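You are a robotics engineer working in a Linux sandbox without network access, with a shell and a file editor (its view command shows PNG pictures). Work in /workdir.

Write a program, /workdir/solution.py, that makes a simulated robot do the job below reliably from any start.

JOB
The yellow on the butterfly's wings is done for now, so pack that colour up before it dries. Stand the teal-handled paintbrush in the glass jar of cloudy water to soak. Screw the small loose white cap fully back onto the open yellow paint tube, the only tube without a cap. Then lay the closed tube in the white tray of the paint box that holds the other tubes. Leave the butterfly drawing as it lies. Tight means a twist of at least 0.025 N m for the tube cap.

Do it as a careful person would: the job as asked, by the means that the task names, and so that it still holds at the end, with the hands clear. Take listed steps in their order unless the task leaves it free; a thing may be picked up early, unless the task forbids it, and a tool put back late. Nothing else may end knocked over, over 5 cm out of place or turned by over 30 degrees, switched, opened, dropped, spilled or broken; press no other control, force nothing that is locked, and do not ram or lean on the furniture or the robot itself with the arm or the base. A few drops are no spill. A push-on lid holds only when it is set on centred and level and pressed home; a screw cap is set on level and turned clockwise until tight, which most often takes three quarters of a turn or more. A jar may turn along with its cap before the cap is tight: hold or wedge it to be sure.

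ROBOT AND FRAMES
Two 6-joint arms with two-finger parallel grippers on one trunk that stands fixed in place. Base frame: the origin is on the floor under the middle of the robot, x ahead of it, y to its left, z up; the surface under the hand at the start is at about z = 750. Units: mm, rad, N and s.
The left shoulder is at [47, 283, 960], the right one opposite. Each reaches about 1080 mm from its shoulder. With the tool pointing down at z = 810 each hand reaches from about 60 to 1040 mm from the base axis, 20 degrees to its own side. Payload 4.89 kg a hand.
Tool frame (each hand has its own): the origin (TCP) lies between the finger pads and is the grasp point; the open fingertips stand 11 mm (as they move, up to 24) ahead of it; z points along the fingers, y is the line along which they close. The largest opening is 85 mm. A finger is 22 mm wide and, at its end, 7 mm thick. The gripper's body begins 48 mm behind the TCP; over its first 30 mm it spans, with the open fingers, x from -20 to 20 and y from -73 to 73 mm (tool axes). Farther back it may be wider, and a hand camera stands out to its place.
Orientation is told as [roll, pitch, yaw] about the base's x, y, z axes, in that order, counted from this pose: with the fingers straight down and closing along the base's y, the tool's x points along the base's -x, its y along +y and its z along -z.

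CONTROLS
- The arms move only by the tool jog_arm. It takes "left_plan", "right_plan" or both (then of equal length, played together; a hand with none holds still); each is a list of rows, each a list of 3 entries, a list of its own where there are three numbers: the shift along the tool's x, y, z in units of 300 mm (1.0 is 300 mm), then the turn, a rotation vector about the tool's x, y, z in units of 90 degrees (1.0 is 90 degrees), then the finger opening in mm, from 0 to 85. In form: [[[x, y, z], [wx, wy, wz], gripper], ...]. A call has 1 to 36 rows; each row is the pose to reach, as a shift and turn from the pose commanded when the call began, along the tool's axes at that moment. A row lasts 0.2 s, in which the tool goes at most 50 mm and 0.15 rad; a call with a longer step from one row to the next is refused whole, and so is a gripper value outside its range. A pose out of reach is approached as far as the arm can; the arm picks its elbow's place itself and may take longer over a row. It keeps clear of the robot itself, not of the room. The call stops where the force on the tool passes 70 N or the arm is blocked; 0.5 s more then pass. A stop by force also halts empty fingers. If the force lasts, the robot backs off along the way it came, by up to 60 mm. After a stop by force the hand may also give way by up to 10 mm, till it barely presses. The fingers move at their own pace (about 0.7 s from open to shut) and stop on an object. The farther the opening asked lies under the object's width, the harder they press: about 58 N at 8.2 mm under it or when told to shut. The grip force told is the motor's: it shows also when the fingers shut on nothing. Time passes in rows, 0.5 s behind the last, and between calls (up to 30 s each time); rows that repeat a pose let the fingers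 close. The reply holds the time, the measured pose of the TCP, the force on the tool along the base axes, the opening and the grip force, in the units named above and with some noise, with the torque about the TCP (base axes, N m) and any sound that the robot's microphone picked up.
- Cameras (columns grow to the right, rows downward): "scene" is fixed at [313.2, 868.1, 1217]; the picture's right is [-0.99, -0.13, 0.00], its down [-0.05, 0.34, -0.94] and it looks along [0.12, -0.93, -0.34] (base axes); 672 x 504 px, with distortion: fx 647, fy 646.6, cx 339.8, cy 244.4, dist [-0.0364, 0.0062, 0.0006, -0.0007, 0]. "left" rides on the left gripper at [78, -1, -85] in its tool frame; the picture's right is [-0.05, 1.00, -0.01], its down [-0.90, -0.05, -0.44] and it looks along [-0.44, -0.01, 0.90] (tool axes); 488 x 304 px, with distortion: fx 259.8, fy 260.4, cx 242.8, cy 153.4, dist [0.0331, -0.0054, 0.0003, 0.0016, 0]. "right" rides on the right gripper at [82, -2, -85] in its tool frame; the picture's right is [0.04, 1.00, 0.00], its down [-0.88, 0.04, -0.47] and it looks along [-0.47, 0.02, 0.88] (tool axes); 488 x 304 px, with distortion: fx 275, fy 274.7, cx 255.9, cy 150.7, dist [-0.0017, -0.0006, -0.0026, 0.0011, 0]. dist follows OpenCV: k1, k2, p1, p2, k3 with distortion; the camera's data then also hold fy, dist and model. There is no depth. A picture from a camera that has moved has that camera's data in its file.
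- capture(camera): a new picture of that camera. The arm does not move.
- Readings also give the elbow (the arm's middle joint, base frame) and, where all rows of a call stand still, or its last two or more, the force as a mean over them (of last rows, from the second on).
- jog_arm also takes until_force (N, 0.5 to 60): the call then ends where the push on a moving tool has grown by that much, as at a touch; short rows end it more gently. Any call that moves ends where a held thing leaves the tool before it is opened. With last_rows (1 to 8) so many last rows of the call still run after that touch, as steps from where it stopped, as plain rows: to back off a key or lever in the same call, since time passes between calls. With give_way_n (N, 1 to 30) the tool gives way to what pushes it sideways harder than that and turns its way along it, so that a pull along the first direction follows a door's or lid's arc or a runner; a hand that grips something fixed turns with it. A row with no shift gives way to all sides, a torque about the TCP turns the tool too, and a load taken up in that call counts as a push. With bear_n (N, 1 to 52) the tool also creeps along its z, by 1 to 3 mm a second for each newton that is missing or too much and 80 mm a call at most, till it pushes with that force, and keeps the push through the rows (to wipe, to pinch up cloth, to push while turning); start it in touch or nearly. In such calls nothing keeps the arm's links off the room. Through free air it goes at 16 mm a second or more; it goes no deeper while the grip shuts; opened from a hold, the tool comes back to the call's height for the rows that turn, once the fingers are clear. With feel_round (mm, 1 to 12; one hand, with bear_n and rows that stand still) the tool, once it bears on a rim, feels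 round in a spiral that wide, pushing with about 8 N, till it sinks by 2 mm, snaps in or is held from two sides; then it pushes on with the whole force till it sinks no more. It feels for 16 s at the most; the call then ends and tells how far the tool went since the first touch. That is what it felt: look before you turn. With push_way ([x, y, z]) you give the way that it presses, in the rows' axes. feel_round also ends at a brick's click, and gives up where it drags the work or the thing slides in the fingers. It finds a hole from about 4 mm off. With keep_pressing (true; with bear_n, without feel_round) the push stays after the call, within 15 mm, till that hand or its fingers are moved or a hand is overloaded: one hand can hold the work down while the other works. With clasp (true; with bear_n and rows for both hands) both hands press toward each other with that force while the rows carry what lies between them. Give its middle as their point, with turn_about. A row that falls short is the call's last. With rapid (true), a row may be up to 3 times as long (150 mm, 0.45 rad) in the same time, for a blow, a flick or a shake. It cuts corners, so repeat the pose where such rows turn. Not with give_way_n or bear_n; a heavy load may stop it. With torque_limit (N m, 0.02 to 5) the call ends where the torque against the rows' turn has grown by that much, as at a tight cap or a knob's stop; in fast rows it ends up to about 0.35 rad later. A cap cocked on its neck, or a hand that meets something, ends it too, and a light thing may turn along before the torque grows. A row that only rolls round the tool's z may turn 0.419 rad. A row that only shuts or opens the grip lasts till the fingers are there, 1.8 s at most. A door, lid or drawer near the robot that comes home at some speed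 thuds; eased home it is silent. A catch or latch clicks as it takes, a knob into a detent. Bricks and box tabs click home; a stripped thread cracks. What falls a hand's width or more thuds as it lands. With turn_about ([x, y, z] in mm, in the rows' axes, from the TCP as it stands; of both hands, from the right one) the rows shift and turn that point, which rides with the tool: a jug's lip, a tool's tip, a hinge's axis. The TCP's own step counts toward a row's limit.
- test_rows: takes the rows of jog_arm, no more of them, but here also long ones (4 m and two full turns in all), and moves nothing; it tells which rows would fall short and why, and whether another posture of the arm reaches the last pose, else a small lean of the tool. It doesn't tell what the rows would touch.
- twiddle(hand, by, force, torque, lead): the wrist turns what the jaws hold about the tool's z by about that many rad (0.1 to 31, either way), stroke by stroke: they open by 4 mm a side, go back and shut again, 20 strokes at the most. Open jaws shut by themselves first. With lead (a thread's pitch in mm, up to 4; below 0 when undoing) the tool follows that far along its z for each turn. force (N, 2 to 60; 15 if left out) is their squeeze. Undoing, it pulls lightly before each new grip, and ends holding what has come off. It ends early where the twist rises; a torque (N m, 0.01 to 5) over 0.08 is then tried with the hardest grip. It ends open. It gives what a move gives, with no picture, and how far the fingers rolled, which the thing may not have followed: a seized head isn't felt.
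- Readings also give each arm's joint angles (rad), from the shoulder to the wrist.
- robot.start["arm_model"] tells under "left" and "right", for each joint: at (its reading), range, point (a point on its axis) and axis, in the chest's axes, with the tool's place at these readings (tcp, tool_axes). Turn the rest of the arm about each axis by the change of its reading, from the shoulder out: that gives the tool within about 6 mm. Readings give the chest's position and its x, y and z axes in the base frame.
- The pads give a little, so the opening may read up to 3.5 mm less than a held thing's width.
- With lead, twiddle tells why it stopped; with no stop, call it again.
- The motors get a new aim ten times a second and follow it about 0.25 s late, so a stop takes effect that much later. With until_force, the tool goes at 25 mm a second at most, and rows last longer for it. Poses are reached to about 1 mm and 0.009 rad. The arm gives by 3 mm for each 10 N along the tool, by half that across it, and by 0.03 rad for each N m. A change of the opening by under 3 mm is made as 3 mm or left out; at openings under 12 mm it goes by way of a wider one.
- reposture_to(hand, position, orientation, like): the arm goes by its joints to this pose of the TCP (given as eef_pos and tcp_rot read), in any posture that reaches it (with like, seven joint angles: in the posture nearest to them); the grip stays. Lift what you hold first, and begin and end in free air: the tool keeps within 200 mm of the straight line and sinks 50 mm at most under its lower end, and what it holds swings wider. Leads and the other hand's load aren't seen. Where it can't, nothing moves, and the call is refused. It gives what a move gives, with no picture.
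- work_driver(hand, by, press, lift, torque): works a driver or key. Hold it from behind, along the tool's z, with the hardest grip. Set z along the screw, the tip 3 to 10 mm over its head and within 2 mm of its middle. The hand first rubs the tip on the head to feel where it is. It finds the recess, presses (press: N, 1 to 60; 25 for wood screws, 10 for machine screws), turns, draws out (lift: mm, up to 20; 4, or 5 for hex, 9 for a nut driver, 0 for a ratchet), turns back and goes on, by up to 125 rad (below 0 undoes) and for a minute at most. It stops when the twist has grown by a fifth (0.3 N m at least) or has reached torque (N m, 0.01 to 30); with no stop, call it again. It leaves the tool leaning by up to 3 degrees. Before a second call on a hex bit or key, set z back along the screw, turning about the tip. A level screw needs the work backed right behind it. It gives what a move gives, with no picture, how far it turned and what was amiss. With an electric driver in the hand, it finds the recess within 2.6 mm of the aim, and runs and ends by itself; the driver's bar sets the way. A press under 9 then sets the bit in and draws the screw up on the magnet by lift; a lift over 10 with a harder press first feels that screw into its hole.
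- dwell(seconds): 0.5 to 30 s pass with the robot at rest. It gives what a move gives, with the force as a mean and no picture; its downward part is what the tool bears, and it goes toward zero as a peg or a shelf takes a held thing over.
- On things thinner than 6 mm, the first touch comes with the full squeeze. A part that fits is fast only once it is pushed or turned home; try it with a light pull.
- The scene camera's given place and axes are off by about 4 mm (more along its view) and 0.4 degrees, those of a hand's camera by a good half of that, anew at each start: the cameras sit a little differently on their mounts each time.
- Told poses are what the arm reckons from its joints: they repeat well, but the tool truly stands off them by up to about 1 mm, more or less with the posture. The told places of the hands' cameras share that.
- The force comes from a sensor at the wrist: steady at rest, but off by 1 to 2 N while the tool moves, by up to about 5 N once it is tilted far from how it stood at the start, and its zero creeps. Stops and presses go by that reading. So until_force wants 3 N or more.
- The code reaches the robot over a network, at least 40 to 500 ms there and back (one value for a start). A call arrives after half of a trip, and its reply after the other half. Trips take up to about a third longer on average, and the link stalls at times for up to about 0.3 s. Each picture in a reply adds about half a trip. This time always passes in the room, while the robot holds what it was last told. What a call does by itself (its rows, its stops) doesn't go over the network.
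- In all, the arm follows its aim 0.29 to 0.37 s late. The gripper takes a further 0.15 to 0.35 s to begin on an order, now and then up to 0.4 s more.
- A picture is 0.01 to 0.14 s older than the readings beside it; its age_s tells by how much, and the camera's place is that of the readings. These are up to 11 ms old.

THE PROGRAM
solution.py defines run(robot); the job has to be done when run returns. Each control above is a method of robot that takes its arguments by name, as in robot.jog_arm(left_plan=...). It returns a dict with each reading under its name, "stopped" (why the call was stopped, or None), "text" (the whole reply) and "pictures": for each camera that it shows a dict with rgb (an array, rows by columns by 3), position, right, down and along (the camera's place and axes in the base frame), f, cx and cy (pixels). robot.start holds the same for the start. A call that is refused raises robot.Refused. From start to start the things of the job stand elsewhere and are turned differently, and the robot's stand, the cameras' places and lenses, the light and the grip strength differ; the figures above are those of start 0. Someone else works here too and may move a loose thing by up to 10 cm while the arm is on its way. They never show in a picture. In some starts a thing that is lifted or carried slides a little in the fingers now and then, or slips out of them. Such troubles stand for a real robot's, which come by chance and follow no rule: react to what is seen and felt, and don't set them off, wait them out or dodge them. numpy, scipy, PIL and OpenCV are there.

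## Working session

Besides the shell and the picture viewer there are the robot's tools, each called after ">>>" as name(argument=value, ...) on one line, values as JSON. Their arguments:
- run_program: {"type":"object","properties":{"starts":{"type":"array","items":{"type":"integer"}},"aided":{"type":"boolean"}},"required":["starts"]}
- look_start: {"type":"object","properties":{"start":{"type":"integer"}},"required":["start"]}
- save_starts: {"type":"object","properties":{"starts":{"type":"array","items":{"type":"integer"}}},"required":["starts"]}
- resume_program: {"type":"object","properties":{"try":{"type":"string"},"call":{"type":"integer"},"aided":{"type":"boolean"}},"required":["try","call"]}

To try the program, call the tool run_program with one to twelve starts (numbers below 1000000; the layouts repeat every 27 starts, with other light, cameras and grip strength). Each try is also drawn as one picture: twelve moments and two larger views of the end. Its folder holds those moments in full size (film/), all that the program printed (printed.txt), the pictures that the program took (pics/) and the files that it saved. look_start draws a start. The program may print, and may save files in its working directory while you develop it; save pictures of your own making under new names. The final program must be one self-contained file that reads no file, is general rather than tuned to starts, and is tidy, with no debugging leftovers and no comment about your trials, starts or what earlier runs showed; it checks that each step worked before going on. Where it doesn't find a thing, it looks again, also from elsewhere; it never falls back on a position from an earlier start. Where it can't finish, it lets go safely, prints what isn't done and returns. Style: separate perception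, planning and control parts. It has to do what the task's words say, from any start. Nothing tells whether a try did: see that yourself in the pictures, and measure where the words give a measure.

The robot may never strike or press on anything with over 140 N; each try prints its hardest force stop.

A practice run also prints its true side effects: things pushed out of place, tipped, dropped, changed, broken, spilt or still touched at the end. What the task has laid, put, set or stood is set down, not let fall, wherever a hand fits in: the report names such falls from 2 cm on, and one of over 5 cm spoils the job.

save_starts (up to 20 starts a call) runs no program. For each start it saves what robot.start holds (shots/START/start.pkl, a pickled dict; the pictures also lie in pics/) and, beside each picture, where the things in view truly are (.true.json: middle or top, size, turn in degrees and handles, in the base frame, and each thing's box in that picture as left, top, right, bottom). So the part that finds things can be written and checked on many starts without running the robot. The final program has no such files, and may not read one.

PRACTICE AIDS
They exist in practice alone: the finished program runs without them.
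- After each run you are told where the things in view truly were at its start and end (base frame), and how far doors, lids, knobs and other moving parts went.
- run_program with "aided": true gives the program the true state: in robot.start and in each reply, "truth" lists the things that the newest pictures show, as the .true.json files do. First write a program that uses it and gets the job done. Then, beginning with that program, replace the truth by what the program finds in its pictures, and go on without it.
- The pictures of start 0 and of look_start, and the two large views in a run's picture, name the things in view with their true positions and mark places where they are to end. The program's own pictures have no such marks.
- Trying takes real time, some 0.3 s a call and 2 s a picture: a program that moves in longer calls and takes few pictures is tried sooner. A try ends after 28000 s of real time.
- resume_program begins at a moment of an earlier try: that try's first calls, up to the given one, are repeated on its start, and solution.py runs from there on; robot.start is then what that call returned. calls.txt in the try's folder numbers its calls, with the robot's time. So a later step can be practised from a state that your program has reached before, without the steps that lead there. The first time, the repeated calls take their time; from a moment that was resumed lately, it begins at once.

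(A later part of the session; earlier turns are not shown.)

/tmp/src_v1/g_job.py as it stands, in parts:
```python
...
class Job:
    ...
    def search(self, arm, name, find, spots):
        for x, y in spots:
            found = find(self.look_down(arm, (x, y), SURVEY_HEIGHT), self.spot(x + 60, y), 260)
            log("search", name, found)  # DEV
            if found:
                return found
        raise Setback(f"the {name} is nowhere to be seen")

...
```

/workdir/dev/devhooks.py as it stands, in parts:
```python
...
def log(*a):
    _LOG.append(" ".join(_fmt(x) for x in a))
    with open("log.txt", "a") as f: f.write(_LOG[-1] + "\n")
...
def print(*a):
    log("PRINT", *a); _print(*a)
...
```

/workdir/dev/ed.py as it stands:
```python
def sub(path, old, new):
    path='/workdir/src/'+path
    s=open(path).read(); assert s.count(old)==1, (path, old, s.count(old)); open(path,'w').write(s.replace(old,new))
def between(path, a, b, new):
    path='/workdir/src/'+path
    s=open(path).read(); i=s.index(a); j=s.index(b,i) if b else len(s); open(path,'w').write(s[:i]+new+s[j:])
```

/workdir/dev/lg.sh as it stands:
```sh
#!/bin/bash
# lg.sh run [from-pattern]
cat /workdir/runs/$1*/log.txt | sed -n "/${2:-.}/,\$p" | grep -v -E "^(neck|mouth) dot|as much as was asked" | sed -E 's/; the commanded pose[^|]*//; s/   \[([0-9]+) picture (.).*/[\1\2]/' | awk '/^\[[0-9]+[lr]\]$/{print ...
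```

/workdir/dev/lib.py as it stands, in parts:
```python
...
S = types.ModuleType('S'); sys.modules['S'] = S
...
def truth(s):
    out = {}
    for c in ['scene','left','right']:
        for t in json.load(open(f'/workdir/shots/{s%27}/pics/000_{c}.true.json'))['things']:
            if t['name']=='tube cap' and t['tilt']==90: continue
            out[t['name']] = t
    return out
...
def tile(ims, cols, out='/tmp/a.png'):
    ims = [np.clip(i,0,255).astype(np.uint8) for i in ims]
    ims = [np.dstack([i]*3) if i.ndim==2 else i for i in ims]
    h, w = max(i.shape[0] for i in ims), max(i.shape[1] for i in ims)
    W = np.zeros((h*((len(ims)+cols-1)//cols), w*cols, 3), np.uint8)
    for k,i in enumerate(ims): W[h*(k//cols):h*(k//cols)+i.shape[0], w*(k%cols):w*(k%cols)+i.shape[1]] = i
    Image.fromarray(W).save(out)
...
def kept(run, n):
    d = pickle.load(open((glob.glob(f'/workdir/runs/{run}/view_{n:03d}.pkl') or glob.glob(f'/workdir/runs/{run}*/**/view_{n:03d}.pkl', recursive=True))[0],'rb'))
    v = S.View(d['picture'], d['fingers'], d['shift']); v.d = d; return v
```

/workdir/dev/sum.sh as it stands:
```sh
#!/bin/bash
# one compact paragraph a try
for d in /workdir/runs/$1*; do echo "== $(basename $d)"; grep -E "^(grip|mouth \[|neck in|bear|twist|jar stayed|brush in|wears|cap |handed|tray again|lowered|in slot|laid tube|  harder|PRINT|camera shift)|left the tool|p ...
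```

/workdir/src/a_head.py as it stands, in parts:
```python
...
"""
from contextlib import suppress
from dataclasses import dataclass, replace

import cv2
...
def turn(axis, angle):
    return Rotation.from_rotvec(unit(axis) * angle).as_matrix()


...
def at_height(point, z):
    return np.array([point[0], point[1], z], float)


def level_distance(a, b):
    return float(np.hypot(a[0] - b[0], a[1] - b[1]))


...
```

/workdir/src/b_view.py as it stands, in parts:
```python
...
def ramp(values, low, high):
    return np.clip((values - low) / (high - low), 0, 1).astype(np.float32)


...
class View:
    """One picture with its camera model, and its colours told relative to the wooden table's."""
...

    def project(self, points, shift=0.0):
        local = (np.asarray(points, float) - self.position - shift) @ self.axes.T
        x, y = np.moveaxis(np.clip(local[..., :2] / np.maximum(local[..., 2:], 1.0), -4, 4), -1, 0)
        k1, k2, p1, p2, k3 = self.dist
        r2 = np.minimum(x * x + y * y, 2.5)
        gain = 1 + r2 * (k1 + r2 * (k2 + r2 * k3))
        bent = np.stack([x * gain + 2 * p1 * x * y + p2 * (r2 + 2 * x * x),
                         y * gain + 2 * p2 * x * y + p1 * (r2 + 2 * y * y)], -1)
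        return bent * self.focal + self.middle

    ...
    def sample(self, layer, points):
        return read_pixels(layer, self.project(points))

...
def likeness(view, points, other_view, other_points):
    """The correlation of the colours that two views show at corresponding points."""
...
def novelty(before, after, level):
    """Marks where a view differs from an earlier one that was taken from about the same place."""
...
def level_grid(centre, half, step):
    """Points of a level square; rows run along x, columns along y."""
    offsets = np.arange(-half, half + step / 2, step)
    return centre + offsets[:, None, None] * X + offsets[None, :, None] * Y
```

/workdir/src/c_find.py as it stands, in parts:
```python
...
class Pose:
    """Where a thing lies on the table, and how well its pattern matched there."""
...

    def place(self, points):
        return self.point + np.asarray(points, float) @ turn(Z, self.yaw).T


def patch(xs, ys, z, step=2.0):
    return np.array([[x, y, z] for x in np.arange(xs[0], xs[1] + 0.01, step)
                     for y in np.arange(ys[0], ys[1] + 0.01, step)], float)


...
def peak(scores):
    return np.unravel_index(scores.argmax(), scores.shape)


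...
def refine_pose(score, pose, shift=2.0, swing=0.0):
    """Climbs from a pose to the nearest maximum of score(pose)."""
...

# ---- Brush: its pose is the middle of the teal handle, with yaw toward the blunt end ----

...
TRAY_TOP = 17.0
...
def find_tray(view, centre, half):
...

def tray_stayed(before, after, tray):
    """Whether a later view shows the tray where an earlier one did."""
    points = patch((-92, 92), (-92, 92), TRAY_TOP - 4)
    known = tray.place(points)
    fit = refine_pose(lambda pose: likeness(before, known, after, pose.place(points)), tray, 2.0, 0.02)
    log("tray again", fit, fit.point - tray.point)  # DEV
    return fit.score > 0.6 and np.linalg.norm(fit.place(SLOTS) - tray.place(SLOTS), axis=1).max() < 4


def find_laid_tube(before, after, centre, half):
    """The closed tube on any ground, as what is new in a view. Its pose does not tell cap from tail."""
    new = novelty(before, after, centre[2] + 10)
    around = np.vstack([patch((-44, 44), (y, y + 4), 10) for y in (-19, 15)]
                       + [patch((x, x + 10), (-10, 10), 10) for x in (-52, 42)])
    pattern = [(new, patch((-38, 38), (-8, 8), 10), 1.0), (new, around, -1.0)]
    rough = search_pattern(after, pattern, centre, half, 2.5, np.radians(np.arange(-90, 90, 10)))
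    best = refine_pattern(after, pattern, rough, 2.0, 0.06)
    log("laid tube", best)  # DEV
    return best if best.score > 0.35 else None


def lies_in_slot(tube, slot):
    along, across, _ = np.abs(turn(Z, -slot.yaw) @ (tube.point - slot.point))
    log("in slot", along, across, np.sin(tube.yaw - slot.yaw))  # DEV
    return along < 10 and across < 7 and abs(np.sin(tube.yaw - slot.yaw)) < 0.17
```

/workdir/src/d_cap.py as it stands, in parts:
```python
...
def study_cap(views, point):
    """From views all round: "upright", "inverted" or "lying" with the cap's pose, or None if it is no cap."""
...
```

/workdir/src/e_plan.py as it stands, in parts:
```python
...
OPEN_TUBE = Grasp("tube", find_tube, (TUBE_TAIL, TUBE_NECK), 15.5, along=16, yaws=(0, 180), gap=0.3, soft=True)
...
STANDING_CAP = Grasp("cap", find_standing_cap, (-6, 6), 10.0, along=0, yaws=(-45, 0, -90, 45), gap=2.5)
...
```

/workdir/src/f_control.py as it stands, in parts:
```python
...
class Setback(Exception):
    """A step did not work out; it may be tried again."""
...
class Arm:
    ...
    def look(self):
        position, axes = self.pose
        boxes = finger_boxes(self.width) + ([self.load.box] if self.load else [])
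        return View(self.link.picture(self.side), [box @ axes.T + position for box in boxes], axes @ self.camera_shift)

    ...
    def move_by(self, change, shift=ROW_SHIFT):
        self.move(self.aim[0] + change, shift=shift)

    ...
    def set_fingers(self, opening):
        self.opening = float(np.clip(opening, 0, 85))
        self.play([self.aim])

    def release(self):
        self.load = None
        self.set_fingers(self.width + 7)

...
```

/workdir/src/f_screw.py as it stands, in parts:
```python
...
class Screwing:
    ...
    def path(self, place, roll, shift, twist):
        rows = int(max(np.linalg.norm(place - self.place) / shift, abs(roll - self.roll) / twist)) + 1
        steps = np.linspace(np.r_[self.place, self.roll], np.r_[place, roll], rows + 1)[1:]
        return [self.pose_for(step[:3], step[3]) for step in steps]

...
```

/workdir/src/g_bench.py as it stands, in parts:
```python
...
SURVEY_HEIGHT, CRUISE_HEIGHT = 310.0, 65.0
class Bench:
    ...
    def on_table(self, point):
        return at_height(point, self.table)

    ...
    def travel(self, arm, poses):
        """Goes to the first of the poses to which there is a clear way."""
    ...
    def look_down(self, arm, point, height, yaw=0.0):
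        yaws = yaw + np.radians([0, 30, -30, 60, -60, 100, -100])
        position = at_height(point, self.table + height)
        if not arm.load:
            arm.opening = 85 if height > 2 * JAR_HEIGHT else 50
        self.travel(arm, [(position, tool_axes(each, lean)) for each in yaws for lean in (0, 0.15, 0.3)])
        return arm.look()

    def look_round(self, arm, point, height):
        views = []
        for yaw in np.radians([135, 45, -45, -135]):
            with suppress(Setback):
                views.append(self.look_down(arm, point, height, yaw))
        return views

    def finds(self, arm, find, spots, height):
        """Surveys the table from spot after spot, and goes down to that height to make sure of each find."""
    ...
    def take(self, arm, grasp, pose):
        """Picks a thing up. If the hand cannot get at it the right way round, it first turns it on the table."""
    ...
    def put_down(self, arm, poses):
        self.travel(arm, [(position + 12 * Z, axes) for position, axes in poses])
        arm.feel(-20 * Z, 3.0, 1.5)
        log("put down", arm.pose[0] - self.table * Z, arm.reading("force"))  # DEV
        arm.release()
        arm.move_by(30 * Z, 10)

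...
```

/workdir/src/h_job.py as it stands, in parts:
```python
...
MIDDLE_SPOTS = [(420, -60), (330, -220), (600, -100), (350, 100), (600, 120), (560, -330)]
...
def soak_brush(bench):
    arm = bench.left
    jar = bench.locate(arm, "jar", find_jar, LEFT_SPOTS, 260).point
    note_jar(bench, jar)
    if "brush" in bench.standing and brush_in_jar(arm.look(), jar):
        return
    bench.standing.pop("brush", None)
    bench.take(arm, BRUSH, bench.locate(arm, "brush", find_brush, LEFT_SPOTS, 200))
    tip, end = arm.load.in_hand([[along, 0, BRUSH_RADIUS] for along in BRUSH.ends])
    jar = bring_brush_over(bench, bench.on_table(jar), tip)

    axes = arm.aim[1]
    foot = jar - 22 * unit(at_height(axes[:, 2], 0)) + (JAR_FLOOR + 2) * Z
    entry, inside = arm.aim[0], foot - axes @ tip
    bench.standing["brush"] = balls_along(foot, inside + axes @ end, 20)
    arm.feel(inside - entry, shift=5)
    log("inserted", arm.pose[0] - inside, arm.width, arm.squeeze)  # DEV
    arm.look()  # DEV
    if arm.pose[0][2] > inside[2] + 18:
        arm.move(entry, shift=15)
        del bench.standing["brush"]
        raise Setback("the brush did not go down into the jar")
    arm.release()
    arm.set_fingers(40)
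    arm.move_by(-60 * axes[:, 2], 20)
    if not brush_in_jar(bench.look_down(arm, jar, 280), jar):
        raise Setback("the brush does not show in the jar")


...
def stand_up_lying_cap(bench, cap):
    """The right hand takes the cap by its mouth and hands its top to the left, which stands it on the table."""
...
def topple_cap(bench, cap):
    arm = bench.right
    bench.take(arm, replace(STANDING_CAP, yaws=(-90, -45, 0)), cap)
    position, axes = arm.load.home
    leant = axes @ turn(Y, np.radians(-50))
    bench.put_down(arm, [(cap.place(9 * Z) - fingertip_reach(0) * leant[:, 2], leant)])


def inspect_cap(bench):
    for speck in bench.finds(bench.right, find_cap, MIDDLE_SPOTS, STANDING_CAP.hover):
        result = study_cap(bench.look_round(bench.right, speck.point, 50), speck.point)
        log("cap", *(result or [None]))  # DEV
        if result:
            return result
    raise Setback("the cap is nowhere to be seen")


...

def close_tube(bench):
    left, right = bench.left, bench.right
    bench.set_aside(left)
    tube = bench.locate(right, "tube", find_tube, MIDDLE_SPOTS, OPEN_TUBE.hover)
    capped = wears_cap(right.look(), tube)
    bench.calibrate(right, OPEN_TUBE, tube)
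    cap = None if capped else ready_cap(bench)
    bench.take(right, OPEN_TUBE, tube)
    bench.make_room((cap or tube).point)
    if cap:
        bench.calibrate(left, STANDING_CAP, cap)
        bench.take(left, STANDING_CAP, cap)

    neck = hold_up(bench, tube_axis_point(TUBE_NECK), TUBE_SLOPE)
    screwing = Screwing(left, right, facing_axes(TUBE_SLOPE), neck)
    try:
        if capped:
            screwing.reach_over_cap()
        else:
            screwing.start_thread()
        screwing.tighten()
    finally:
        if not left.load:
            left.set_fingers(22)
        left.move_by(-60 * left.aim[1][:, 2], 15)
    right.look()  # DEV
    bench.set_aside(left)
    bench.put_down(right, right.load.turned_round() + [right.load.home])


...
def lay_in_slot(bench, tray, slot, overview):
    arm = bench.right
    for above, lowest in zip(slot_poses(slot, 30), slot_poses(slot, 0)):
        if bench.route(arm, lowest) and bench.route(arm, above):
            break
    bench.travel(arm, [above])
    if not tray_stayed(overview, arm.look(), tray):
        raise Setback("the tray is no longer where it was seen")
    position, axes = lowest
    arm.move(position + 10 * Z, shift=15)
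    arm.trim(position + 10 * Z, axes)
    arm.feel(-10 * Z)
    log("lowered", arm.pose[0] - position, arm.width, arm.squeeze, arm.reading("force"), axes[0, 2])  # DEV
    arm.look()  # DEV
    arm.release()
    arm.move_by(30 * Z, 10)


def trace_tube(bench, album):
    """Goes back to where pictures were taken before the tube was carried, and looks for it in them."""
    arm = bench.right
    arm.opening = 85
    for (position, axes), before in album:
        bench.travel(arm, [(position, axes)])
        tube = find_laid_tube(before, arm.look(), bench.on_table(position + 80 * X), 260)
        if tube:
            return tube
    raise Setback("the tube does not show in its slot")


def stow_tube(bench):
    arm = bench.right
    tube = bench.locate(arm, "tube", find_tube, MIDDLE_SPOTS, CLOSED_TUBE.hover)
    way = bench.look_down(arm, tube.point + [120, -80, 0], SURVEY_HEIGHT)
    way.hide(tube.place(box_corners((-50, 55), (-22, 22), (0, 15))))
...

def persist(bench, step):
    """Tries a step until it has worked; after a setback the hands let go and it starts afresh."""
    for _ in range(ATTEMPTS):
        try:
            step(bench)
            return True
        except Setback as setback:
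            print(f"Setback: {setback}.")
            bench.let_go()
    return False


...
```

```bash
cd /workdir && dev/sum.sh 026; dev/lg.sh 026_start34 "^slot" | head -60
```

```text
== 026_start11
brush 6.7/59.1;wears cap 0.00;cap upright s=0.00;[74 t=129.4] row 1 (right hand): LEFT| w 85.10 21.10 f 0.00 1.70;tube 14.1/9.1;cap 10.4/35.7;m[0.43, 0.04, 0.5];n[-19.98, -0.68, 16.98];b4.8;b4.6;b4.8;harder 10.55 13.70 14.50;harder 7.25 12.90 36.50;T0.030@3.62;T0.143@3.67;tube 14.4/4.8;lowered [0.53, -0.33, 0.25] 14.40 5.10 [-0.8, 0.3, 0.0] 0.00;laid tube s=0.81;in slot 3.53 1.01 -0.06;
== 026_start27
brush 6.8/44.3;wears cap 0.22;cap upright s=0.00;[66 t=114.2] row 1 (right hand): LEFT| w 85.20 16.40 f 0.00 1.50;[70 t=120.7] row 1 (right hand): LEFT| w 85.20 17.20 f 0.10 0.00;tube 16.0/5.1;cap 10.4/25.6;m[-0.34, 0.04, -1.01];n[-19.01, -0.19, 16.57];b2.0;b2.3;b2.7;harder 11.45 14.80 19.10;T0.019@3.68;T0.089@3.73;[210 t=385.3] row 1 (right hand): LEFT| w 22.00 16.40 f 0.10 2.10;[215 t=392.8] row 1 (right hand): LEFT| w 22.00 16.00 f 0.20 4.50;tube 16.0/5.0;lowered [-0.13, 0.45, -0.45] 16.00 4.50 [0.3, -0.6, 0.1] 0.00;laid tube s=0.75;in slot 3.01 0.99 -0.04;
== 026_start29
brush 6.6/46.4;wears cap 0.04;cap upright s=0.00;tube 15.6/6.7;cap 10.5/27.5;m[0.4, 0.05, 0.97];n[-19.24, -0.11, 16.6];b1.0;b3.6;b3.9;harder 10.10 14.80 18.40;T0.062@4.35;tube 15.6/6.9;lowered [0.52, -0.03, 0.65] 15.60 6.00 [0.1, 0.0, -0.1] 0.00;laid tube s=0.80;in slot 2.35 1.43 -0.02;
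== 026_start31
brush 6.8/77.2;wears cap 0.05;cap upright s=0.00;tube 16.0/4.9;cap 10.4/44.7;m[0.4, 0.03, 1.17];n[-19.43, 0.73, 16.37];b3.1;b3.5;b4.0;harder 11.45 14.80 22.50;T0.032@3.58;T0.123@3.63;tube 16.0/4.8;lowered [-0.27, -0.05, -0.25] 16.00 5.50 [-0.3, 0.3, -0.1] 0.00;laid tube s=0.84;in slot 2.79 0.51 0.00;
== 026_start32
brush 6.8/47.9;wears cap 0.05;cap upright s=0.00;tube 16.0/4.8;cap 10.4/28.5;m[0.34, 0.12, 1.05];n[-18.67, -1.19, 16.27];b2.7;b3.2;b3.5;harder 11.00 14.80 16.90;harder 7.70 14.40 26.80;T-0.015@3.53;T0.052@3.58;T0.064@3.63;tube 16.0/4.8;lowered [0.02, 0.31, 0.35] 16.00 4.60 [-0.2, -1.1, 0.6] 0.00;laid tube s=0.80;in slot 2.96 2.25 0.02;
== 026_start33
brush 6.8/46.5;wears cap 0.00;cap upright s=0.00;[64 t=121.5] row 1 (right hand): LEFT| w 85.10 17.30 f 0.10 0.10;tube 16.0/5.6;cap 10.1/27.9;m[0.44, 0.02, 1.18];n[-19.53, 0.12, 16.14];b4.1;b4.4;b4.8;harder 11.90 14.80 16.50;harder 8.60 14.40 30.00;T-0.006@3.78;T0.063@3.83;[225 t=443.6] row 1 (right hand): LEFT| w 22.00 21.70 f 0.00 1.80;[226 t=445.2] row 6 (right hand): LEFT| w 22.00 21.70 f 0.00 1.80;tube 15.6/8.0;lowered [-0.6, -0.64, -0.45] 15.60 7.80 [0.2, -0.4, 0.1] 0.00;laid tube s=0.53;in slot 0.92 1.88 0.01;
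== 026_start34
brush 6.7/56.6;wears cap 0.00;cap upright s=0.00;tube 16.1/4.9;cap 10.3/32.0;m[0.13, 0.07, -0.2];n[-19.12, -0.02, 17.13];b2.7;b3.1;b3.1;harder 11.00 15.10 18.10;T0.091@3.59;[220 t=424.1] row 1 (right hand): LEFT| w 22.30 14.40 f 0.10 45.10;tube 15.6/7.0;lowered [0.1, -0.15, 0.25] 15.60 6.00 [0.3, -0.4, 0.2] 0.00;laid tube s=0.45;in slot 2.61 5.01 0.18;tube 12.0/0.5;harder 8.20 7.70 0.10;PRINT Setback: the tube is not in the fingers.;PRINT Setback: the tube is nowhere to be seen.;PRINT Setback: the tube is nowhere to be seen.;PRINT Setback: the tube is nowhere to be seen.;PRINT Setback: the tube is nowhere to be seen.;PRINT Setback: the tube is nowhere to be seen.;PRINT Setback: the tube is nowhere to be seen.;PRINT Not done: the tube is closed, but not in its tray.;
== 026_start42
brush 6.8/83.1;wears cap 0.06;cap upright s=0.00;tube 15.6/4.8;cap 10.3/52.6;m[0.47, 0.11, 0.26];n[-19.85, 0.11, 17.24];b3.4;b3.6;b3.8;harder 11.45 14.40 18.90;T0.078@3.61;tube 15.6/5.9;lowered [-0.52, -0.36, -0.15] 15.60 6.50 [0.5, -0.1, 0.1] 0.00;laid tube s=0.80;in slot 3.09 0.60 0.01;
slot <[883.3, -303.7, 750.3] 353.2d s=0.00>
[203r]again tube <[460.3, -30.5, 750.3] 173.4d s=1.21>
touch True 750.62 750.33
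  squeeze 15.20 16.30 2.60
  squeeze 14.75 16.10 3.90
   [220 t=424.1] stopped in row 1 (right hand): the held thing left the tool| w 22.30 14.40 f 0.10 45.10
  squeeze 14.30 14.40 45.40
  squeeze 14.60 16.10 4.50
  squeeze 14.15 15.60 7.00
grip tube 14.15 15.60 7.00 [0.4, 0.0, 0.3]
[232r]tray again <[834.8, -364.1, 750.3] 353.2d s=0.83> [0.51, 2.31, 0.0]
lowered [0.1, -0.15, 0.25] 15.60 6.00 [0.3, -0.4, 0.2] 0.00
[235r][239r]laid tube <[881.3, -298.5, 750.6] 3.6d s=0.45>
in slot 2.61 5.01 0.18
touch True 765.83 750.62
grip tube 11.50 12.00 0.50 [0.8, 0.3, 2.1]
  harder 8.20 7.70 0.10
PRINT Setback: the tube is not in the fingers.
[256r]survey tube None
[258r]survey tube None
[260r]survey tube None
[262r]survey tube None
[264r]survey tube None
[266r]survey tube None
PRINT Setback: the tube is nowhere to be seen.
[272r]survey tube None
[274r]survey tube None
[276r]survey tube None
[278r]survey tube None
[280r]survey tube None
[282r]survey tube None
PRINT Setback: the tube is nowhere to be seen.
[288r]survey tube None
[290r]survey tube None
[292r]survey tube None
[294r]survey tube None
[296r]survey tube None
[298r]survey tube None
PRINT Setback: the tube is nowhere to be seen.
[304r]survey tube None
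[306r]survey tube None
[308r]survey tube None
[310r]survey tube None
[312r]survey tube None
[314r]survey tube None
PRINT Setback: the tube is nowhere to be seen.
[320r]survey tube None
[322r]survey tube None
[324r]survey tube None
[326r]survey tube None
[328r]survey tube None
[330r]survey tube None
PRINT Setback: the tube is nowhere to be seen.
[336r]survey tube None
[338r]survey tube None
[340r]survey tube None
[342r]survey tube None
[344r]survey tube None
[346r]survey tube None
PRINT Setback: the tube is nowhere to be seen.
```

```bash
cd /workdir && cat runs/026_start34/printed.txt | tail -20; ls runs/026_start34 | head -30
```

```text
Setback: the tube is not in the fingers.
Setback: the tube is nowhere to be seen.
Setback: the tube is nowhere to be seen.
Setback: the tube is nowhere to be seen.
Setback: the tube is nowhere to be seen.
Setback: the tube is nowhere to be seen.
Setback: the tube is nowhere to be seen.
Not done: the tube is closed, but not in its tray.
calls.txt
film
film.png
log.txt
pics
printed.txt
solution.py
trace.txt
view_002.pkl
view_004.pkl
view_006.pkl
view_008.pkl
view_010.pkl
view_024.pkl
view_025.pkl
view_027.pkl
view_029.pkl
view_034.pkl
view_037.pkl
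view_039.pkl
view_040.pkl
view_042.pkl
view_044.pkl
view_046.pkl
view_048.pkl
view_050.pkl
view_052.pkl
view_054.pkl
view_056.pkl
view_058.pkl
```

```bash
cd /workdir && grep -n "picture" runs/026_start34/log.txt | sed -n 38,52p | tr '\n' ' '; cat dev/zoom.py; grep -E "tray|camera shift" runs/026_start34/log.txt
```

```text
108:   [198 picture right] 110:   [200 picture right] 112:   [201 picture right] 114:   [203 picture right] 125:   [232 picture right] 128:   [235 picture right] 129:   [239 picture right] 137:   [256 picture right] 139:   [258 picture right] 141:   [260 picture right] 143:   [262 picture right] 145:   [264 picture right] 147:   [266 picture right] 150:   [272 picture right] 152:   [274 picture right] import sys; sys.path.insert(0,'/workdir/dev')
from lib import *
# zoom.py cols scale run:n[:x0,y0,x1,y1] ...
cols, sc = int(sys.argv[1]), float(sys.argv[2]); ims=[]
box=None
for a in sys.argv[3:]:
    p=a.split(':')
    if len(p)>2: box=[int(v) for v in p[2].split(',')] if p[2] else None
    for n in p[1].split(','):
        im=(kept(p[0],int(n)).rgb if n.isdigit() else np.array(Image.open(glob.glob(f'/workdir/runs/{p[0]}*/{n}')[0]).convert('RGB'))).astype(np.uint8)
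        if box: im=im[box[1]:box[3],box[0]:box[2]]
        im=cv2.resize(im,None,fx=sc,fy=sc,interpolation=cv2.INTER_CUBIC)
        cv2.putText(im,f'{p[0]}:{n}',(2,12),0,0.45,(255,0,255),1); ims.append(im)
tile(ims,cols)
camera shift [-0.02, 1.41, 0.0]
camera shift [-3.29, 0.99, 0.0]
survey tray <[833.6, -366.0, 750.3] 353.5d s=0.32>
close tray <[834.3, -366.4, 750.3] 353.2d s=0.37>
tray again <[834.8, -364.1, 750.3] 353.2d s=0.83> [0.51, 2.31, 0.0]
PRINT Not done: the tube is closed, but not in its tray.
```

```bash
cd /workdir && python3 dev/zoom.py 2 2.6 026_start34:201,235,239:100,30,400,230 026_start33:$(grep "picture" runs/026_start33/log.txt | tail -1 | sed -E 's/.*\[([0-9]+) .*/\1/'):100,30,400,230
```

```text
(no output)
```

View /tmp/a.png

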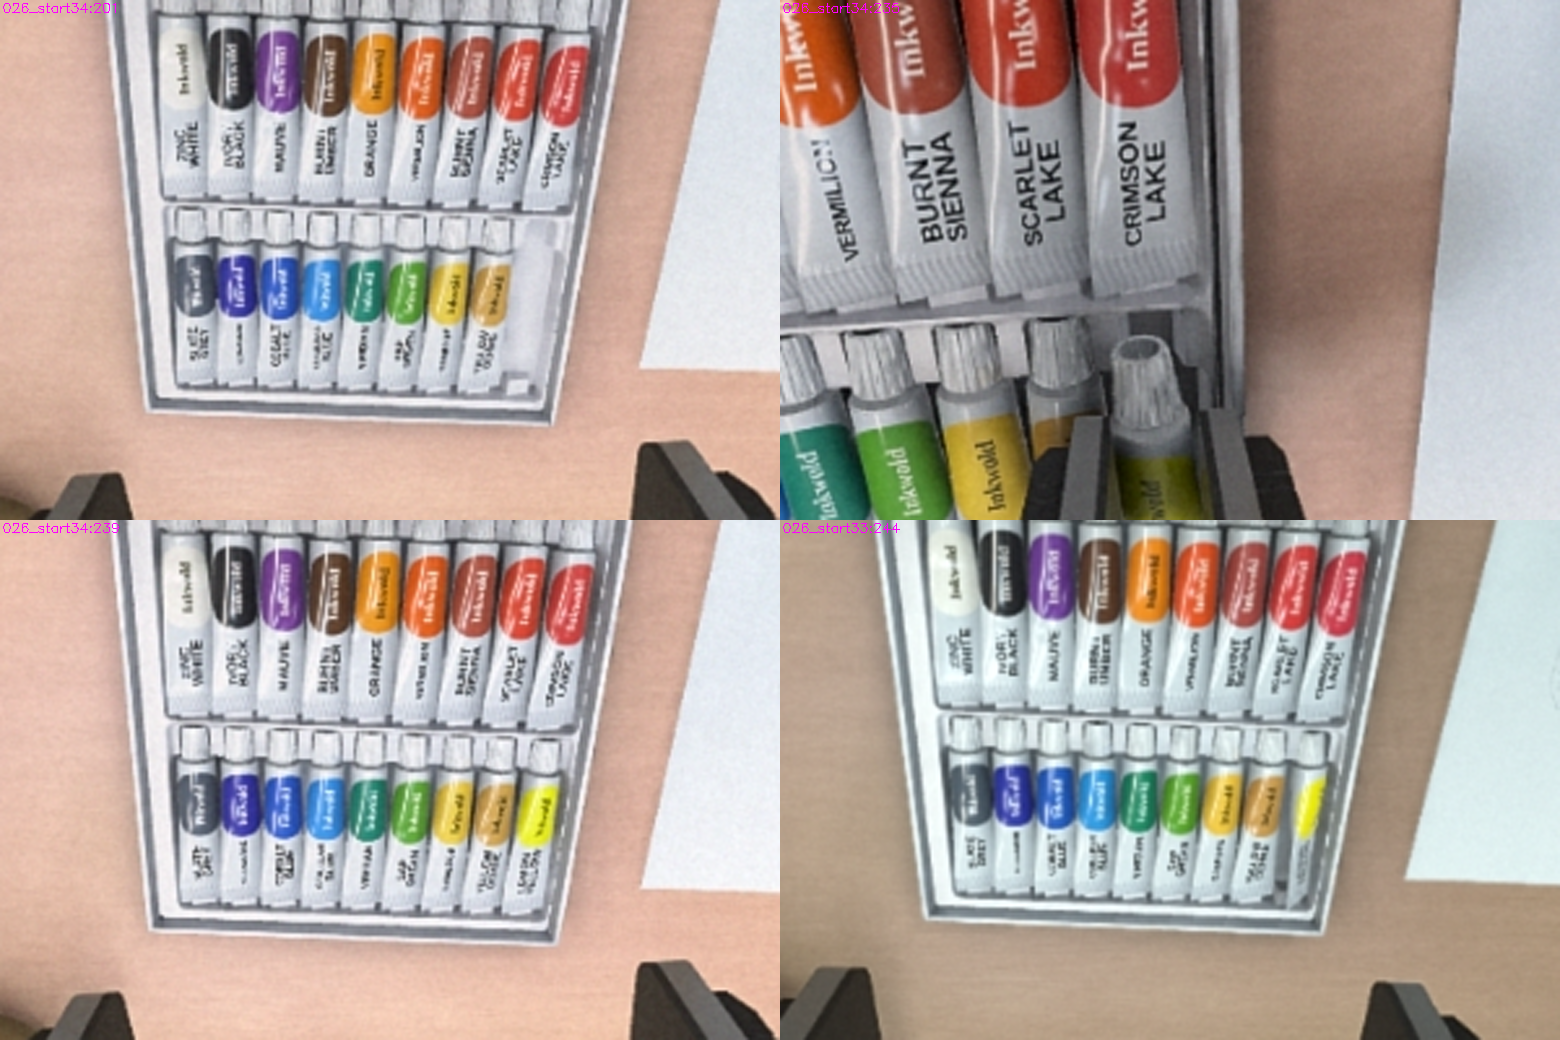

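```bash
cd /workdir && grep -H "tray again" runs/02[156]*/log.txt | sed -E 's/runs.//; s/.log.txt:tray again//' ; cat dev/lib.py dev/ev_tray.py
```

```text
021_start1 <[896.1, -240.1, 741.8] 4.9d s=0.87> [1.27, -1.64, 0.0]
021_start10 <[883.2, -244.4, 753.8] 2.1d s=0.86> [1.11, 1.02, 0.0]
021_start11 <[901.5, -219.3, 744.1] 2.5d s=0.78> [-0.66, 1.61, 0.0]
021_start12 <[892.2, -328.4, 759.8] -0.8d s=0.87> [0.14, 0.46, 0.0]
021_start13 <[844.9, -425.3, 754.6] 350.2d s=0.83> [-0.1, 0.6, 0.0]
021_start8 <[856.6, -300.6, 754.7] 0.3d s=0.86> [0.92, -0.54, 0.0]
021_start9 <[859.6, -320.1, 741.4] 356.8d s=0.84> [-0.55, 1.45, 0.0]
025_start14 <[812.8, -342.4, 747.5] 355.6d s=0.89> [0.63, 0.26, 0.0]
025_start15 <[893.3, -303.4, 751.9] -1.3d s=0.85> [0.78, 1.45, 0.0]
025_start16 <[824.4, -392.6, 748.9] 351.4d s=0.88> [0.06, -0.13, 0.0]
025_start3 <[909.9, -203.2, 756.1] 3.8d s=0.86> [0.26, 0.55, 0.0]
025_start9 <[860.4, -319.6, 741.4] 356.8d s=0.84> [-0.32, 1.79, 0.0]
026_start11 <[901.8, -219.7, 744.1] 2.4d s=0.79> [-0.2, 1.55, 0.0]
026_start27 <[858.6, -416.2, 750.9] 352.7d s=0.88> [-0.12, -0.79, 0.0]
026_start29 <[868.3, -289.4, 751.4] 0.6d s=0.89> [0.69, 0.54, 0.0]
026_start31 <[910.5, -303.1, 753.0] 0.2d s=0.85> [-0.3, 1.44, 0.0]
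026_start32 <[859.2, -409.2, 750.1] 352.6d s=0.87> [-0.43, 0.72, 0.0]
026_start33 <[861.2, -333.6, 746.9] -0.9d s=0.85> [0.16, 2.16, 0.0]
026_start34 <[834.8, -364.1, 750.3] 353.2d s=0.83> [0.51, 2.31, 0.0]
026_start42 <[892.6, -305.5, 751.4] -1.6d s=0.87> [-0.23, 0.33, 0.0]
import glob, json, pickle, sys, types
import numpy as np, cv2
from PIL import Image
S = types.ModuleType('S'); sys.modules['S'] = S
exec(compile(''.join(open(f).read() for f in sorted(glob.glob('/workdir/src/*.py'))), 'src', 'exec'), S.__dict__)
np.set_printoptions(precision=2, suppress=True, linewidth=200)
def truth(s):
    out = {}
    for c in ['scene','left','right']:
        for t in json.load(open(f'/workdir/shots/{s%27}/pics/000_{c}.true.json'))['things']:
            if t['name']=='tube cap' and t['tilt']==90: continue
            out[t['name']] = t
    return out
def shot(s, cam):
    d = pickle.load(open(f'/workdir/shots/{s}/start.pkl','rb'))
    hid = [] if cam=='scene' else [b @ S.DOWN.T + d[cam+'_eef_pos'] for b in S.finger_boxes(85)]
    return S.View(d['pictures'][cam], hid)
def pic(path):
    p = json.load(open(path[:-4]+'.json')); p['rgb'] = np.array(Image.open(path).convert('RGB')); return p
def tile(ims, cols, out='/tmp/a.png'):
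    ims = [np.clip(i,0,255).astype(np.uint8) for i in ims]
    ims = [np.dstack([i]*3) if i.ndim==2 else i for i in ims]
    h, w = max(i.shape[0] for i in ims), max(i.shape[1] for i in ims)
    W = np.zeros((h*((len(ims)+cols-1)//cols), w*cols, 3), np.uint8)
    for k,i in enumerate(ims): W[h*(k//cols):h*(k//cols)+i.shape[0], w*(k%cols):w*(k%cols)+i.shape[1]] = i
    Image.fromarray(W).save(out)
def ortho(v, c, yaw, hx, hy, step, layer=None, grid=10):
    a, b = np.arange(-hx, hx, step), np.arange(-hy, hy, step)
    P = np.array(c,float) + a[None,:,None]*S.heading(yaw) + b[:,None,None]*S.heading(yaw-np.pi/2)
    im = v.sample(v.rgb if layer is None else layer, P).copy()
    if grid:
        for i in np.where(np.abs((a+step/2) % grid) < step)[0]:
            for j in np.where(np.abs((b+step/2) % grid) < step)[0]: im[j:j+2,i:i+2] = (255,0,0) if abs(a[i])>1 and abs(b[j])>1 else (0,0,255)
    return im

S.log = lambda *a: None
def kept(run, n):
    d = pickle.load(open((glob.glob(f'/workdir/runs/{run}/view_{n:03d}.pkl') or glob.glob(f'/workdir/runs/{run}*/**/view_{n:03d}.pkl', recursive=True))[0],'rb'))
    v = S.View(d['picture'], d['fingers'], d['shift']); v.d = d; return v
import sys; sys.path.insert(0,'/workdir/dev')
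from lib import *; from views import *
seen=set()
for run,n,l in views(r'close tray <',sys.argv[1]):
    if run in seen: continue
    seen.add(run)
    m=re.search(r'<\[(.*)\] (.*)d s=(.*)>',l); p=S.Pose(np.array(eval(m[1])),np.radians(float(m[2])))
    t=truth(int(run.split('start')[1])).get('moulded tube tray')
    if not t: continue
    yaw=np.radians(t['yaw']+90)
    v=kept(run,n); q=S.find_tray(v,p.point,130); sl=S.find_empty_slot(v,q)
    f=lambda p:f"{(S.turn(S.Z,yaw).T@(p.point-t['centre']))[:2].round(1)} {np.degrees(S.wrap(p.yaw-yaw)):.1f}"
    print(run,n,f(q),round(q.score,2),'slot',f(sl) if sl else None)
```

```bash
cd /workdir && cat dev/views.py && cat > /tmp/t1.py <<'E'
import sys; sys.path.insert(0,'/workdir/dev')
from lib import *; import re, copy
def carried(view, old, new):
    spin = S.turn(S.Z, new.yaw-old.yaw)
    v = copy.copy(view); v.position = new.point + spin@(view.position-old.point); v.axes = view.axes@spin.T
    return v
def pose(l):
    m=re.search(r'<\[(.*?)\] (.*?)d s=(.*?)>',l); return S.Pose(np.array(eval(m[1])),np.radians(float(m[2])))
ims=[]
for d in sorted(glob.glob('/workdir/runs/02[56]_*')):
    L=open(d+'/log.txt').read().split('\n'); run=d.split('/')[-1]
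    last=None; ov=None; after=None
    for l in L:
        m=re.match(r'\s+\[(\d+) picture',l)
        if m: last=int(m[1])
        if l.startswith('close tray'): tray=pose(l)
        if l.startswith('slot <'): slot=pose(l); ov=last
        if l.startswith('laid tube'): after=last; break
    if not after: continue
    b,a=kept(run,ov),kept(run,after)
    pts=S.patch((-92,92),(-92,92),13); known=tray.place(pts)
    fit=S.refine_pose(lambda p:S.likeness(b,known,a,p.place(pts)),tray,2.0,0.02)
    t0=S.find_laid_tube(b,a,tray.point,260); b2=carried(b,tray,fit); t1=S.find_laid_tube(b2,a,tray.point,260)
    sl=S.Pose(fit.place(S.turn(S.Z,-tray.yaw)@(slot.point-tray.point)),fit.yaw)
    y=a.sample(a.yellow,sl.place(S.patch((-20,0),(-4,4),13))).mean()
    f=lambda t:(round(t.score,2),(S.turn(S.Z,-sl.yaw)@(t.point-sl.point))[:2].round(1),round(float(np.sin(t.yaw-sl.yaw)),2))
    print(run,(fit.point-tray.point)[:2].round(2),round(np.degrees(fit.yaw-tray.yaw),2),round(fit.score,2),f(t0),f(t1),round(float(y),2))
    if run in('026_start34','026_start33'): ims+=[S.novelty(b,a,tray.point[2]+10)*255,S.novelty(b2,a,tray.point[2]+10)*255]
tile(ims,2)
E
python3 /tmp/t1.py
```

```text
import re, glob
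def views(pattern, runs='*'):
    """(run, n, line) for each picture followed by a log line that matches."""
    out=[]
    for f in sorted(glob.glob(f'/workdir/runs/{runs}/log.txt')):
        n=None
        for l in open(f):
            m=re.match(r'   \[(\d+) picture',l)
            if m: n=int(m[1])
            elif re.match(pattern,l) and n: out.append((f.split('/')[-2],n,l.strip())); n=None
    return out
def sightings(runs='*'):
    out=[]
    for f in sorted(glob.glob(f'/workdir/runs/{runs}/log.txt')):
        seq=re.findall(r'\[(\d+) picture (.)',open(f).read()); s=''.join(c for _,c in seq)
        for m in re.finditer('rrrlll',s):
            ns=[int(n) for n,_ in seq[m.start():m.start()+7]]
            if ns[1]-ns[0]==2 and ns[2]-ns[1]==2 and ns[3]-ns[2]==3: out.append((f.split('/')[-2],ns))
    return out
025_start14 [0.28 0.16] 0.01 0.94 (np.float64(0.79), array([-7. ,  0.3]), 0.05) (np.float64(0.79), array([-7. ,  1.4]), 0.08) 0.95
025_start15 [0.4  0.08] 0.0 0.95 (np.float64(0.86), array([-2.6, -0.6]), 0.03) (np.float64(0.87), array([-2.7, -0.1]), 0.0) 0.96
025_start16 [0.06 0.05] 0.02 0.95 (np.float64(0.89), array([-1. ,  0.6]), 0.04) (np.float64(0.89), array([-1. ,  0.5]), 0.03) 0.53
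025_start3 [-0.08  1.2 ] 0.11 0.93 (np.float64(0.52), array([0.4, 1.7]), -0.01) (np.float64(0.73), array([-0.6,  0.8]), -0.07) 0.62
025_start9 [0.17 0.42] 0.04 0.94 (np.float64(0.78), array([-3.5,  0.7]), 0.0) (np.float64(0.8), array([-3.3,  0.6]), -0.0) 1.0
026_start11 [ 0.21 -0.04] -0.04 0.92 (np.float64(0.81), array([-3.8, -0.8]), -0.06) (np.float64(0.82), array([-3.7, -0.9]), -0.05) 1.0
026_start27 [0.1 0.5] 0.09 0.95 (np.float64(0.75), array([-2.9,  0.4]), -0.04) (np.float64(0.79), array([-0.8,  0.2]), -0.05) 0.98
026_start29 [ 0.16 -0.1 ] 0.02 0.95 (np.float64(0.79), array([-3.9,  0.1]), 0.02) (np.float64(0.8), array([-4.4,  0. ]), 0.02) 0.98
026_start31 [ 0.08 -0.29] 0.02 0.95 (np.float64(0.84), array([-3.1,  0.7]), 0.0) (np.float64(0.83), array([-3.1,  0.6]), 0.01) 1.0
026_start32 [-0.08  0.2 ] -0.0 0.95 (np.float64(0.8), array([-4.5,  0.9]), -0.01) (np.float64(0.81), array([-2.7,  2.2]), 0.01) 1.0
026_start33 [0.38 1.65] 0.27 0.95 (np.float64(0.53), array([-0.9,  0.1]), 0.01) (np.float64(0.88), array([-2.6, -0.6]), 0.01) 0.74
026_start34 [0.39 1.63] 0.12 0.94 (np.float64(0.47), array([-2.2,  3.5]), 0.2) (np.float64(0.78), array([-4.4,  0.9]), 0.03) 0.98
026_start42 [ 0.04 -0.06] 0.05 0.94 (np.float64(0.8), array([-2.9, -0.5]), 0.01) (np.float64(0.8), array([-3.2, -0.4]), 0.01) 0.99
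```

```bash
cd /workdir && cat > dev/moved.py <<'E'
import sys; sys.path.insert(0,'/workdir/dev')
from lib import *; import re
names={'brush':'teal paintbrush','tube':'lemon yellow paint tube','cap':'tube cap','jar':'water jar'}
for d in sorted(glob.glob(f'/workdir/runs/{sys.argv[1]}')):
    try: t=truth(int(d.split('start')[1]))
    except Exception: continue
    txt=open(d+'/log.txt').read().split('put down')[0]; out=[]
    for k,n in names.items():
        ps=[np.array(eval(m)) for m in re.findall(r'(?:close |again |^)'+k+r' <(\[.*?\])',txt,re.M)]
        if n in t and ps: out.append(f"{k} {[int(np.hypot(*(p-t[n]['centre'])[:2])) for p in (ps[0],ps[-1])]}")
    print(d.split('/')[-1],*out)
E
python3 dev/moved.py '02[156]_*'
```

```text
021_start1 brush [4, 2] tube [0, 0] jar [5, 2]
021_start10 brush [2, 8] tube [3, 1] cap [0, 0] jar [4, 4]
021_start11 brush [6, 1] tube [2, 0] cap [2, 0] jar [5, 6]
021_start12 brush [3, 6] tube [3, 0] cap [1, 0] jar [4, 6]
021_start13 brush [7, 5] tube [1, 0] cap [0, 0] jar [5, 7]
021_start3 brush [4, 5] tube [1, 0] cap [1, 0] jar [3, 6]
021_start8 brush [2, 7] tube [1, 0] jar [3, 3]
021_start9 brush [4, 1] tube [0, 1] jar [4, 2]
025_start11 brush [6, 1] tube [2, 0] cap [1, 0] jar [5, 5]
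025_start14 brush [3, 9] tube [3, 0] cap [2, 3] jar [1, 2]
025_start15 brush [6, 4] tube [1, 0] cap [1, 1] jar [1, 4]
025_start16 brush [3, 4] tube [1, 0] cap [1, 0] jar [1, 5]
025_start3 brush [4, 5] tube [1, 0] cap [0, 0] jar [3, 6]
025_start9 brush [4, 1] tube [0, 1] jar [4, 2]
026_start11 brush [5, 1] tube [2, 0] cap [1, 0] jar [5, 5]
026_start27 brush [3, 9] tube [1, 0] jar [7, 10]
026_start29 brush [4, 4] tube [2, 2] cap [0, 0] jar [3, 5]
026_start31 brush [1, 7] tube [2, 2] jar [4, 6]
026_start32 brush [10, 7] tube [4, 1] cap [0, 0] jar [2, 2]
026_start33 brush [3, 3] tube [1, 0] cap [1, 0] jar [3, 5]
026_start34 brush [5, 3] tube [1, 1] cap [1, 0] jar [5, 7]
026_start42 brush [12, 7] tube [1, 0] cap [0, 0] jar [5, 1]
```

```bash
cd /workdir
cat > /tmp/e.py <<'E'
import sys; sys.path.insert(0,'/workdir/dev')
from ed import *
sub('a_head.py','from contextlib import suppress\n','from contextlib import suppress\nfrom copy import copy\n')
sub('b_view.py','''    def project(self, points, shift=0.0):''','''    def carried(self, old, new):
        """This view as if its camera had gone along with a thing from one pose to another."""
        view, spin = copy(self), turn(Z, new.yaw - old.yaw)
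        view.position, view.axes = new.place(old.local(self.position)), self.axes @ spin.T
        return view

    def project(self, points, shift=0.0):''')
sub('c_find.py','''        return self.point + np.asarray(points, float) @ turn(Z, self.yaw).T
''','''        return self.point + np.asarray(points, float) @ turn(Z, self.yaw).T

    def local(self, points):
        return (points - self.point) @ turn(Z, self.yaw)
''') if 'def place' in open('/workdir/src/c_find.py').read() else sub('b_view.py','''        return self.point + np.asarray(points, float) @ turn(Z, self.yaw).T
''','''        return self.point + np.asarray(points, float) @ turn(Z, self.yaw).T

    def local(self, points):
        return (points - self.point) @ turn(Z, self.yaw)
''')
between('c_find.py','def tray_stayed(','def find_laid_tube(','''def find_tray_again(before, after, tray):
    """Where a later view shows the tray that an earlier one showed at that pose."""
    points = patch((-92, 92), (-92, 92), TRAY_TOP - 4)

    def fit(guess):
        return refine_pose(lambda pose: likeness(before, tray.place(points), after, pose.place(points)), guess, 2.0, 0.02)

    best = fit(tray)
    if best.score < 0.7:
        best = fit(find_tray(after, tray.point, 150) or tray)
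    log("tray again", best, best.point - tray.point)  # DEV
    return best if best.score > 0.6 else None


''')
sub('c_find.py','np.abs(turn(Z, -slot.yaw) @ (tube.point - slot.point))','np.abs(slot.local(tube.point))')
sub('c_find.py','''# ---- Brush:''','''def find_bare_spot(view, centre, half):
    """The point of a square that is farthest from everything but bare table."""
    step, margin = 3, 40
    grid = level_grid(centre, half + step * margin, step)
    bare = view.clear * (1 - view.grey) * (1 - view.yellow) * ramp(view.light, -1.0, -0.7)
    room = cv2.distanceTransform((view.sample(bare, grid) > 0.6).astype(np.uint8), cv2.DIST_L2, 5)
    inner = np.s_[margin:-margin, margin:-margin]
    return grid[inner][peak(room[inner])]


# ---- Brush:''')
sub('f_control.py','''    def release(self):
        self.load = None
        self.set_fingers(self.width + 7)''','''    def release(self, slack=7.0):
        self.load = None
        self.set_fingers(self.width + slack)''')
between('h_job.py','def inspect_cap(','def close_tube(','''def shift_tube(bench, tube):
    """Lays the tube on a bare stretch of the table, and returns its new pose."""
    arm = bench.right
    spot = find_bare_spot(bench.look_down(arm, MIDDLE_SPOTS[0], SURVEY_HEIGHT), bench.spot(450, -80), 80)
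    bench.take(arm, OPEN_TUBE, tube)
    tube, (position, axes) = arm.load.pose, arm.load.home
    bench.put_down(arm, [(position + at_height(spot - tube.point, 0), axes)])
    log("shifted", spot)  # DEV
    return Pose(bench.on_table(spot), tube.yaw)


def inspect_cap(bench):
    for speck in bench.finds(bench.right, find_cap, MIDDLE_SPOTS, STANDING_CAP.hover):
        result = study_cap(bench.look_round(bench.right, speck.point, 50), speck.point)
        log("cap", *(result or [None]))  # DEV
        if result:
            return result
    return None, None


def ready_cap(bench, tube):
    """Sees to it that the loose cap stands on its mouth, clear of the tube. Returns the poses of both."""
    for _ in range(6):
        stance, cap = inspect_cap(bench)
        if cap is None:
            shift_tube(bench, tube)
            raise Setback("the cap is nowhere to be seen")
        if np.all(np.abs(tube.local(cap.point)[:2]) < [65, 42]):
            tube = shift_tube(bench, tube)
        elif stance == "lying":
            stand_up_lying_cap(bench, cap)
        elif stance == "inverted":
            topple_cap(bench, cap)
        else:
            return cap, tube
    raise Setback("the cap does not come to stand on its mouth")


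''')
sub('h_job.py','cap = None if capped else ready_cap(bench)','cap, tube = (None, tube) if capped else ready_cap(bench, tube)')
sub('h_job.py','''    if not tray_stayed(overview, arm.look(), tray):
''','''    seen = find_tray_again(overview, arm.look(), tray)
    if seen is None or level_distance(seen.place(tray.local(slot.point)), slot.point) > 4:
''')
sub('h_job.py','''    arm.look()  # DEV
    arm.release()
    arm.move_by(30 * Z, 10)
''','''    arm.look()  # DEV
    arm.release(4.5)
    arm.move_by(30 * Z, 10)
''')
between('h_job.py','def trace_tube(','def persist(','''def trace_tube(bench, album):
    """Goes back to where pictures were taken before the tube was carried, and looks for what is new there."""
    arm = bench.right
    for (position, axes), before in album:
        bench.travel(arm, [(position, axes)])
        tube = find_laid_tube(before, arm.look(), bench.on_table(position + 80 * X), 260)
        if tube:
            return tube
    raise Setback("the tube does not show in its slot")


def stow_tube(bench):
    PLACEHOLDER


''')
E
python3 /tmp/e.py; grep -n "def local" src/*.py
```

```text
src/c_find.py:11:    def local(self, points):
```

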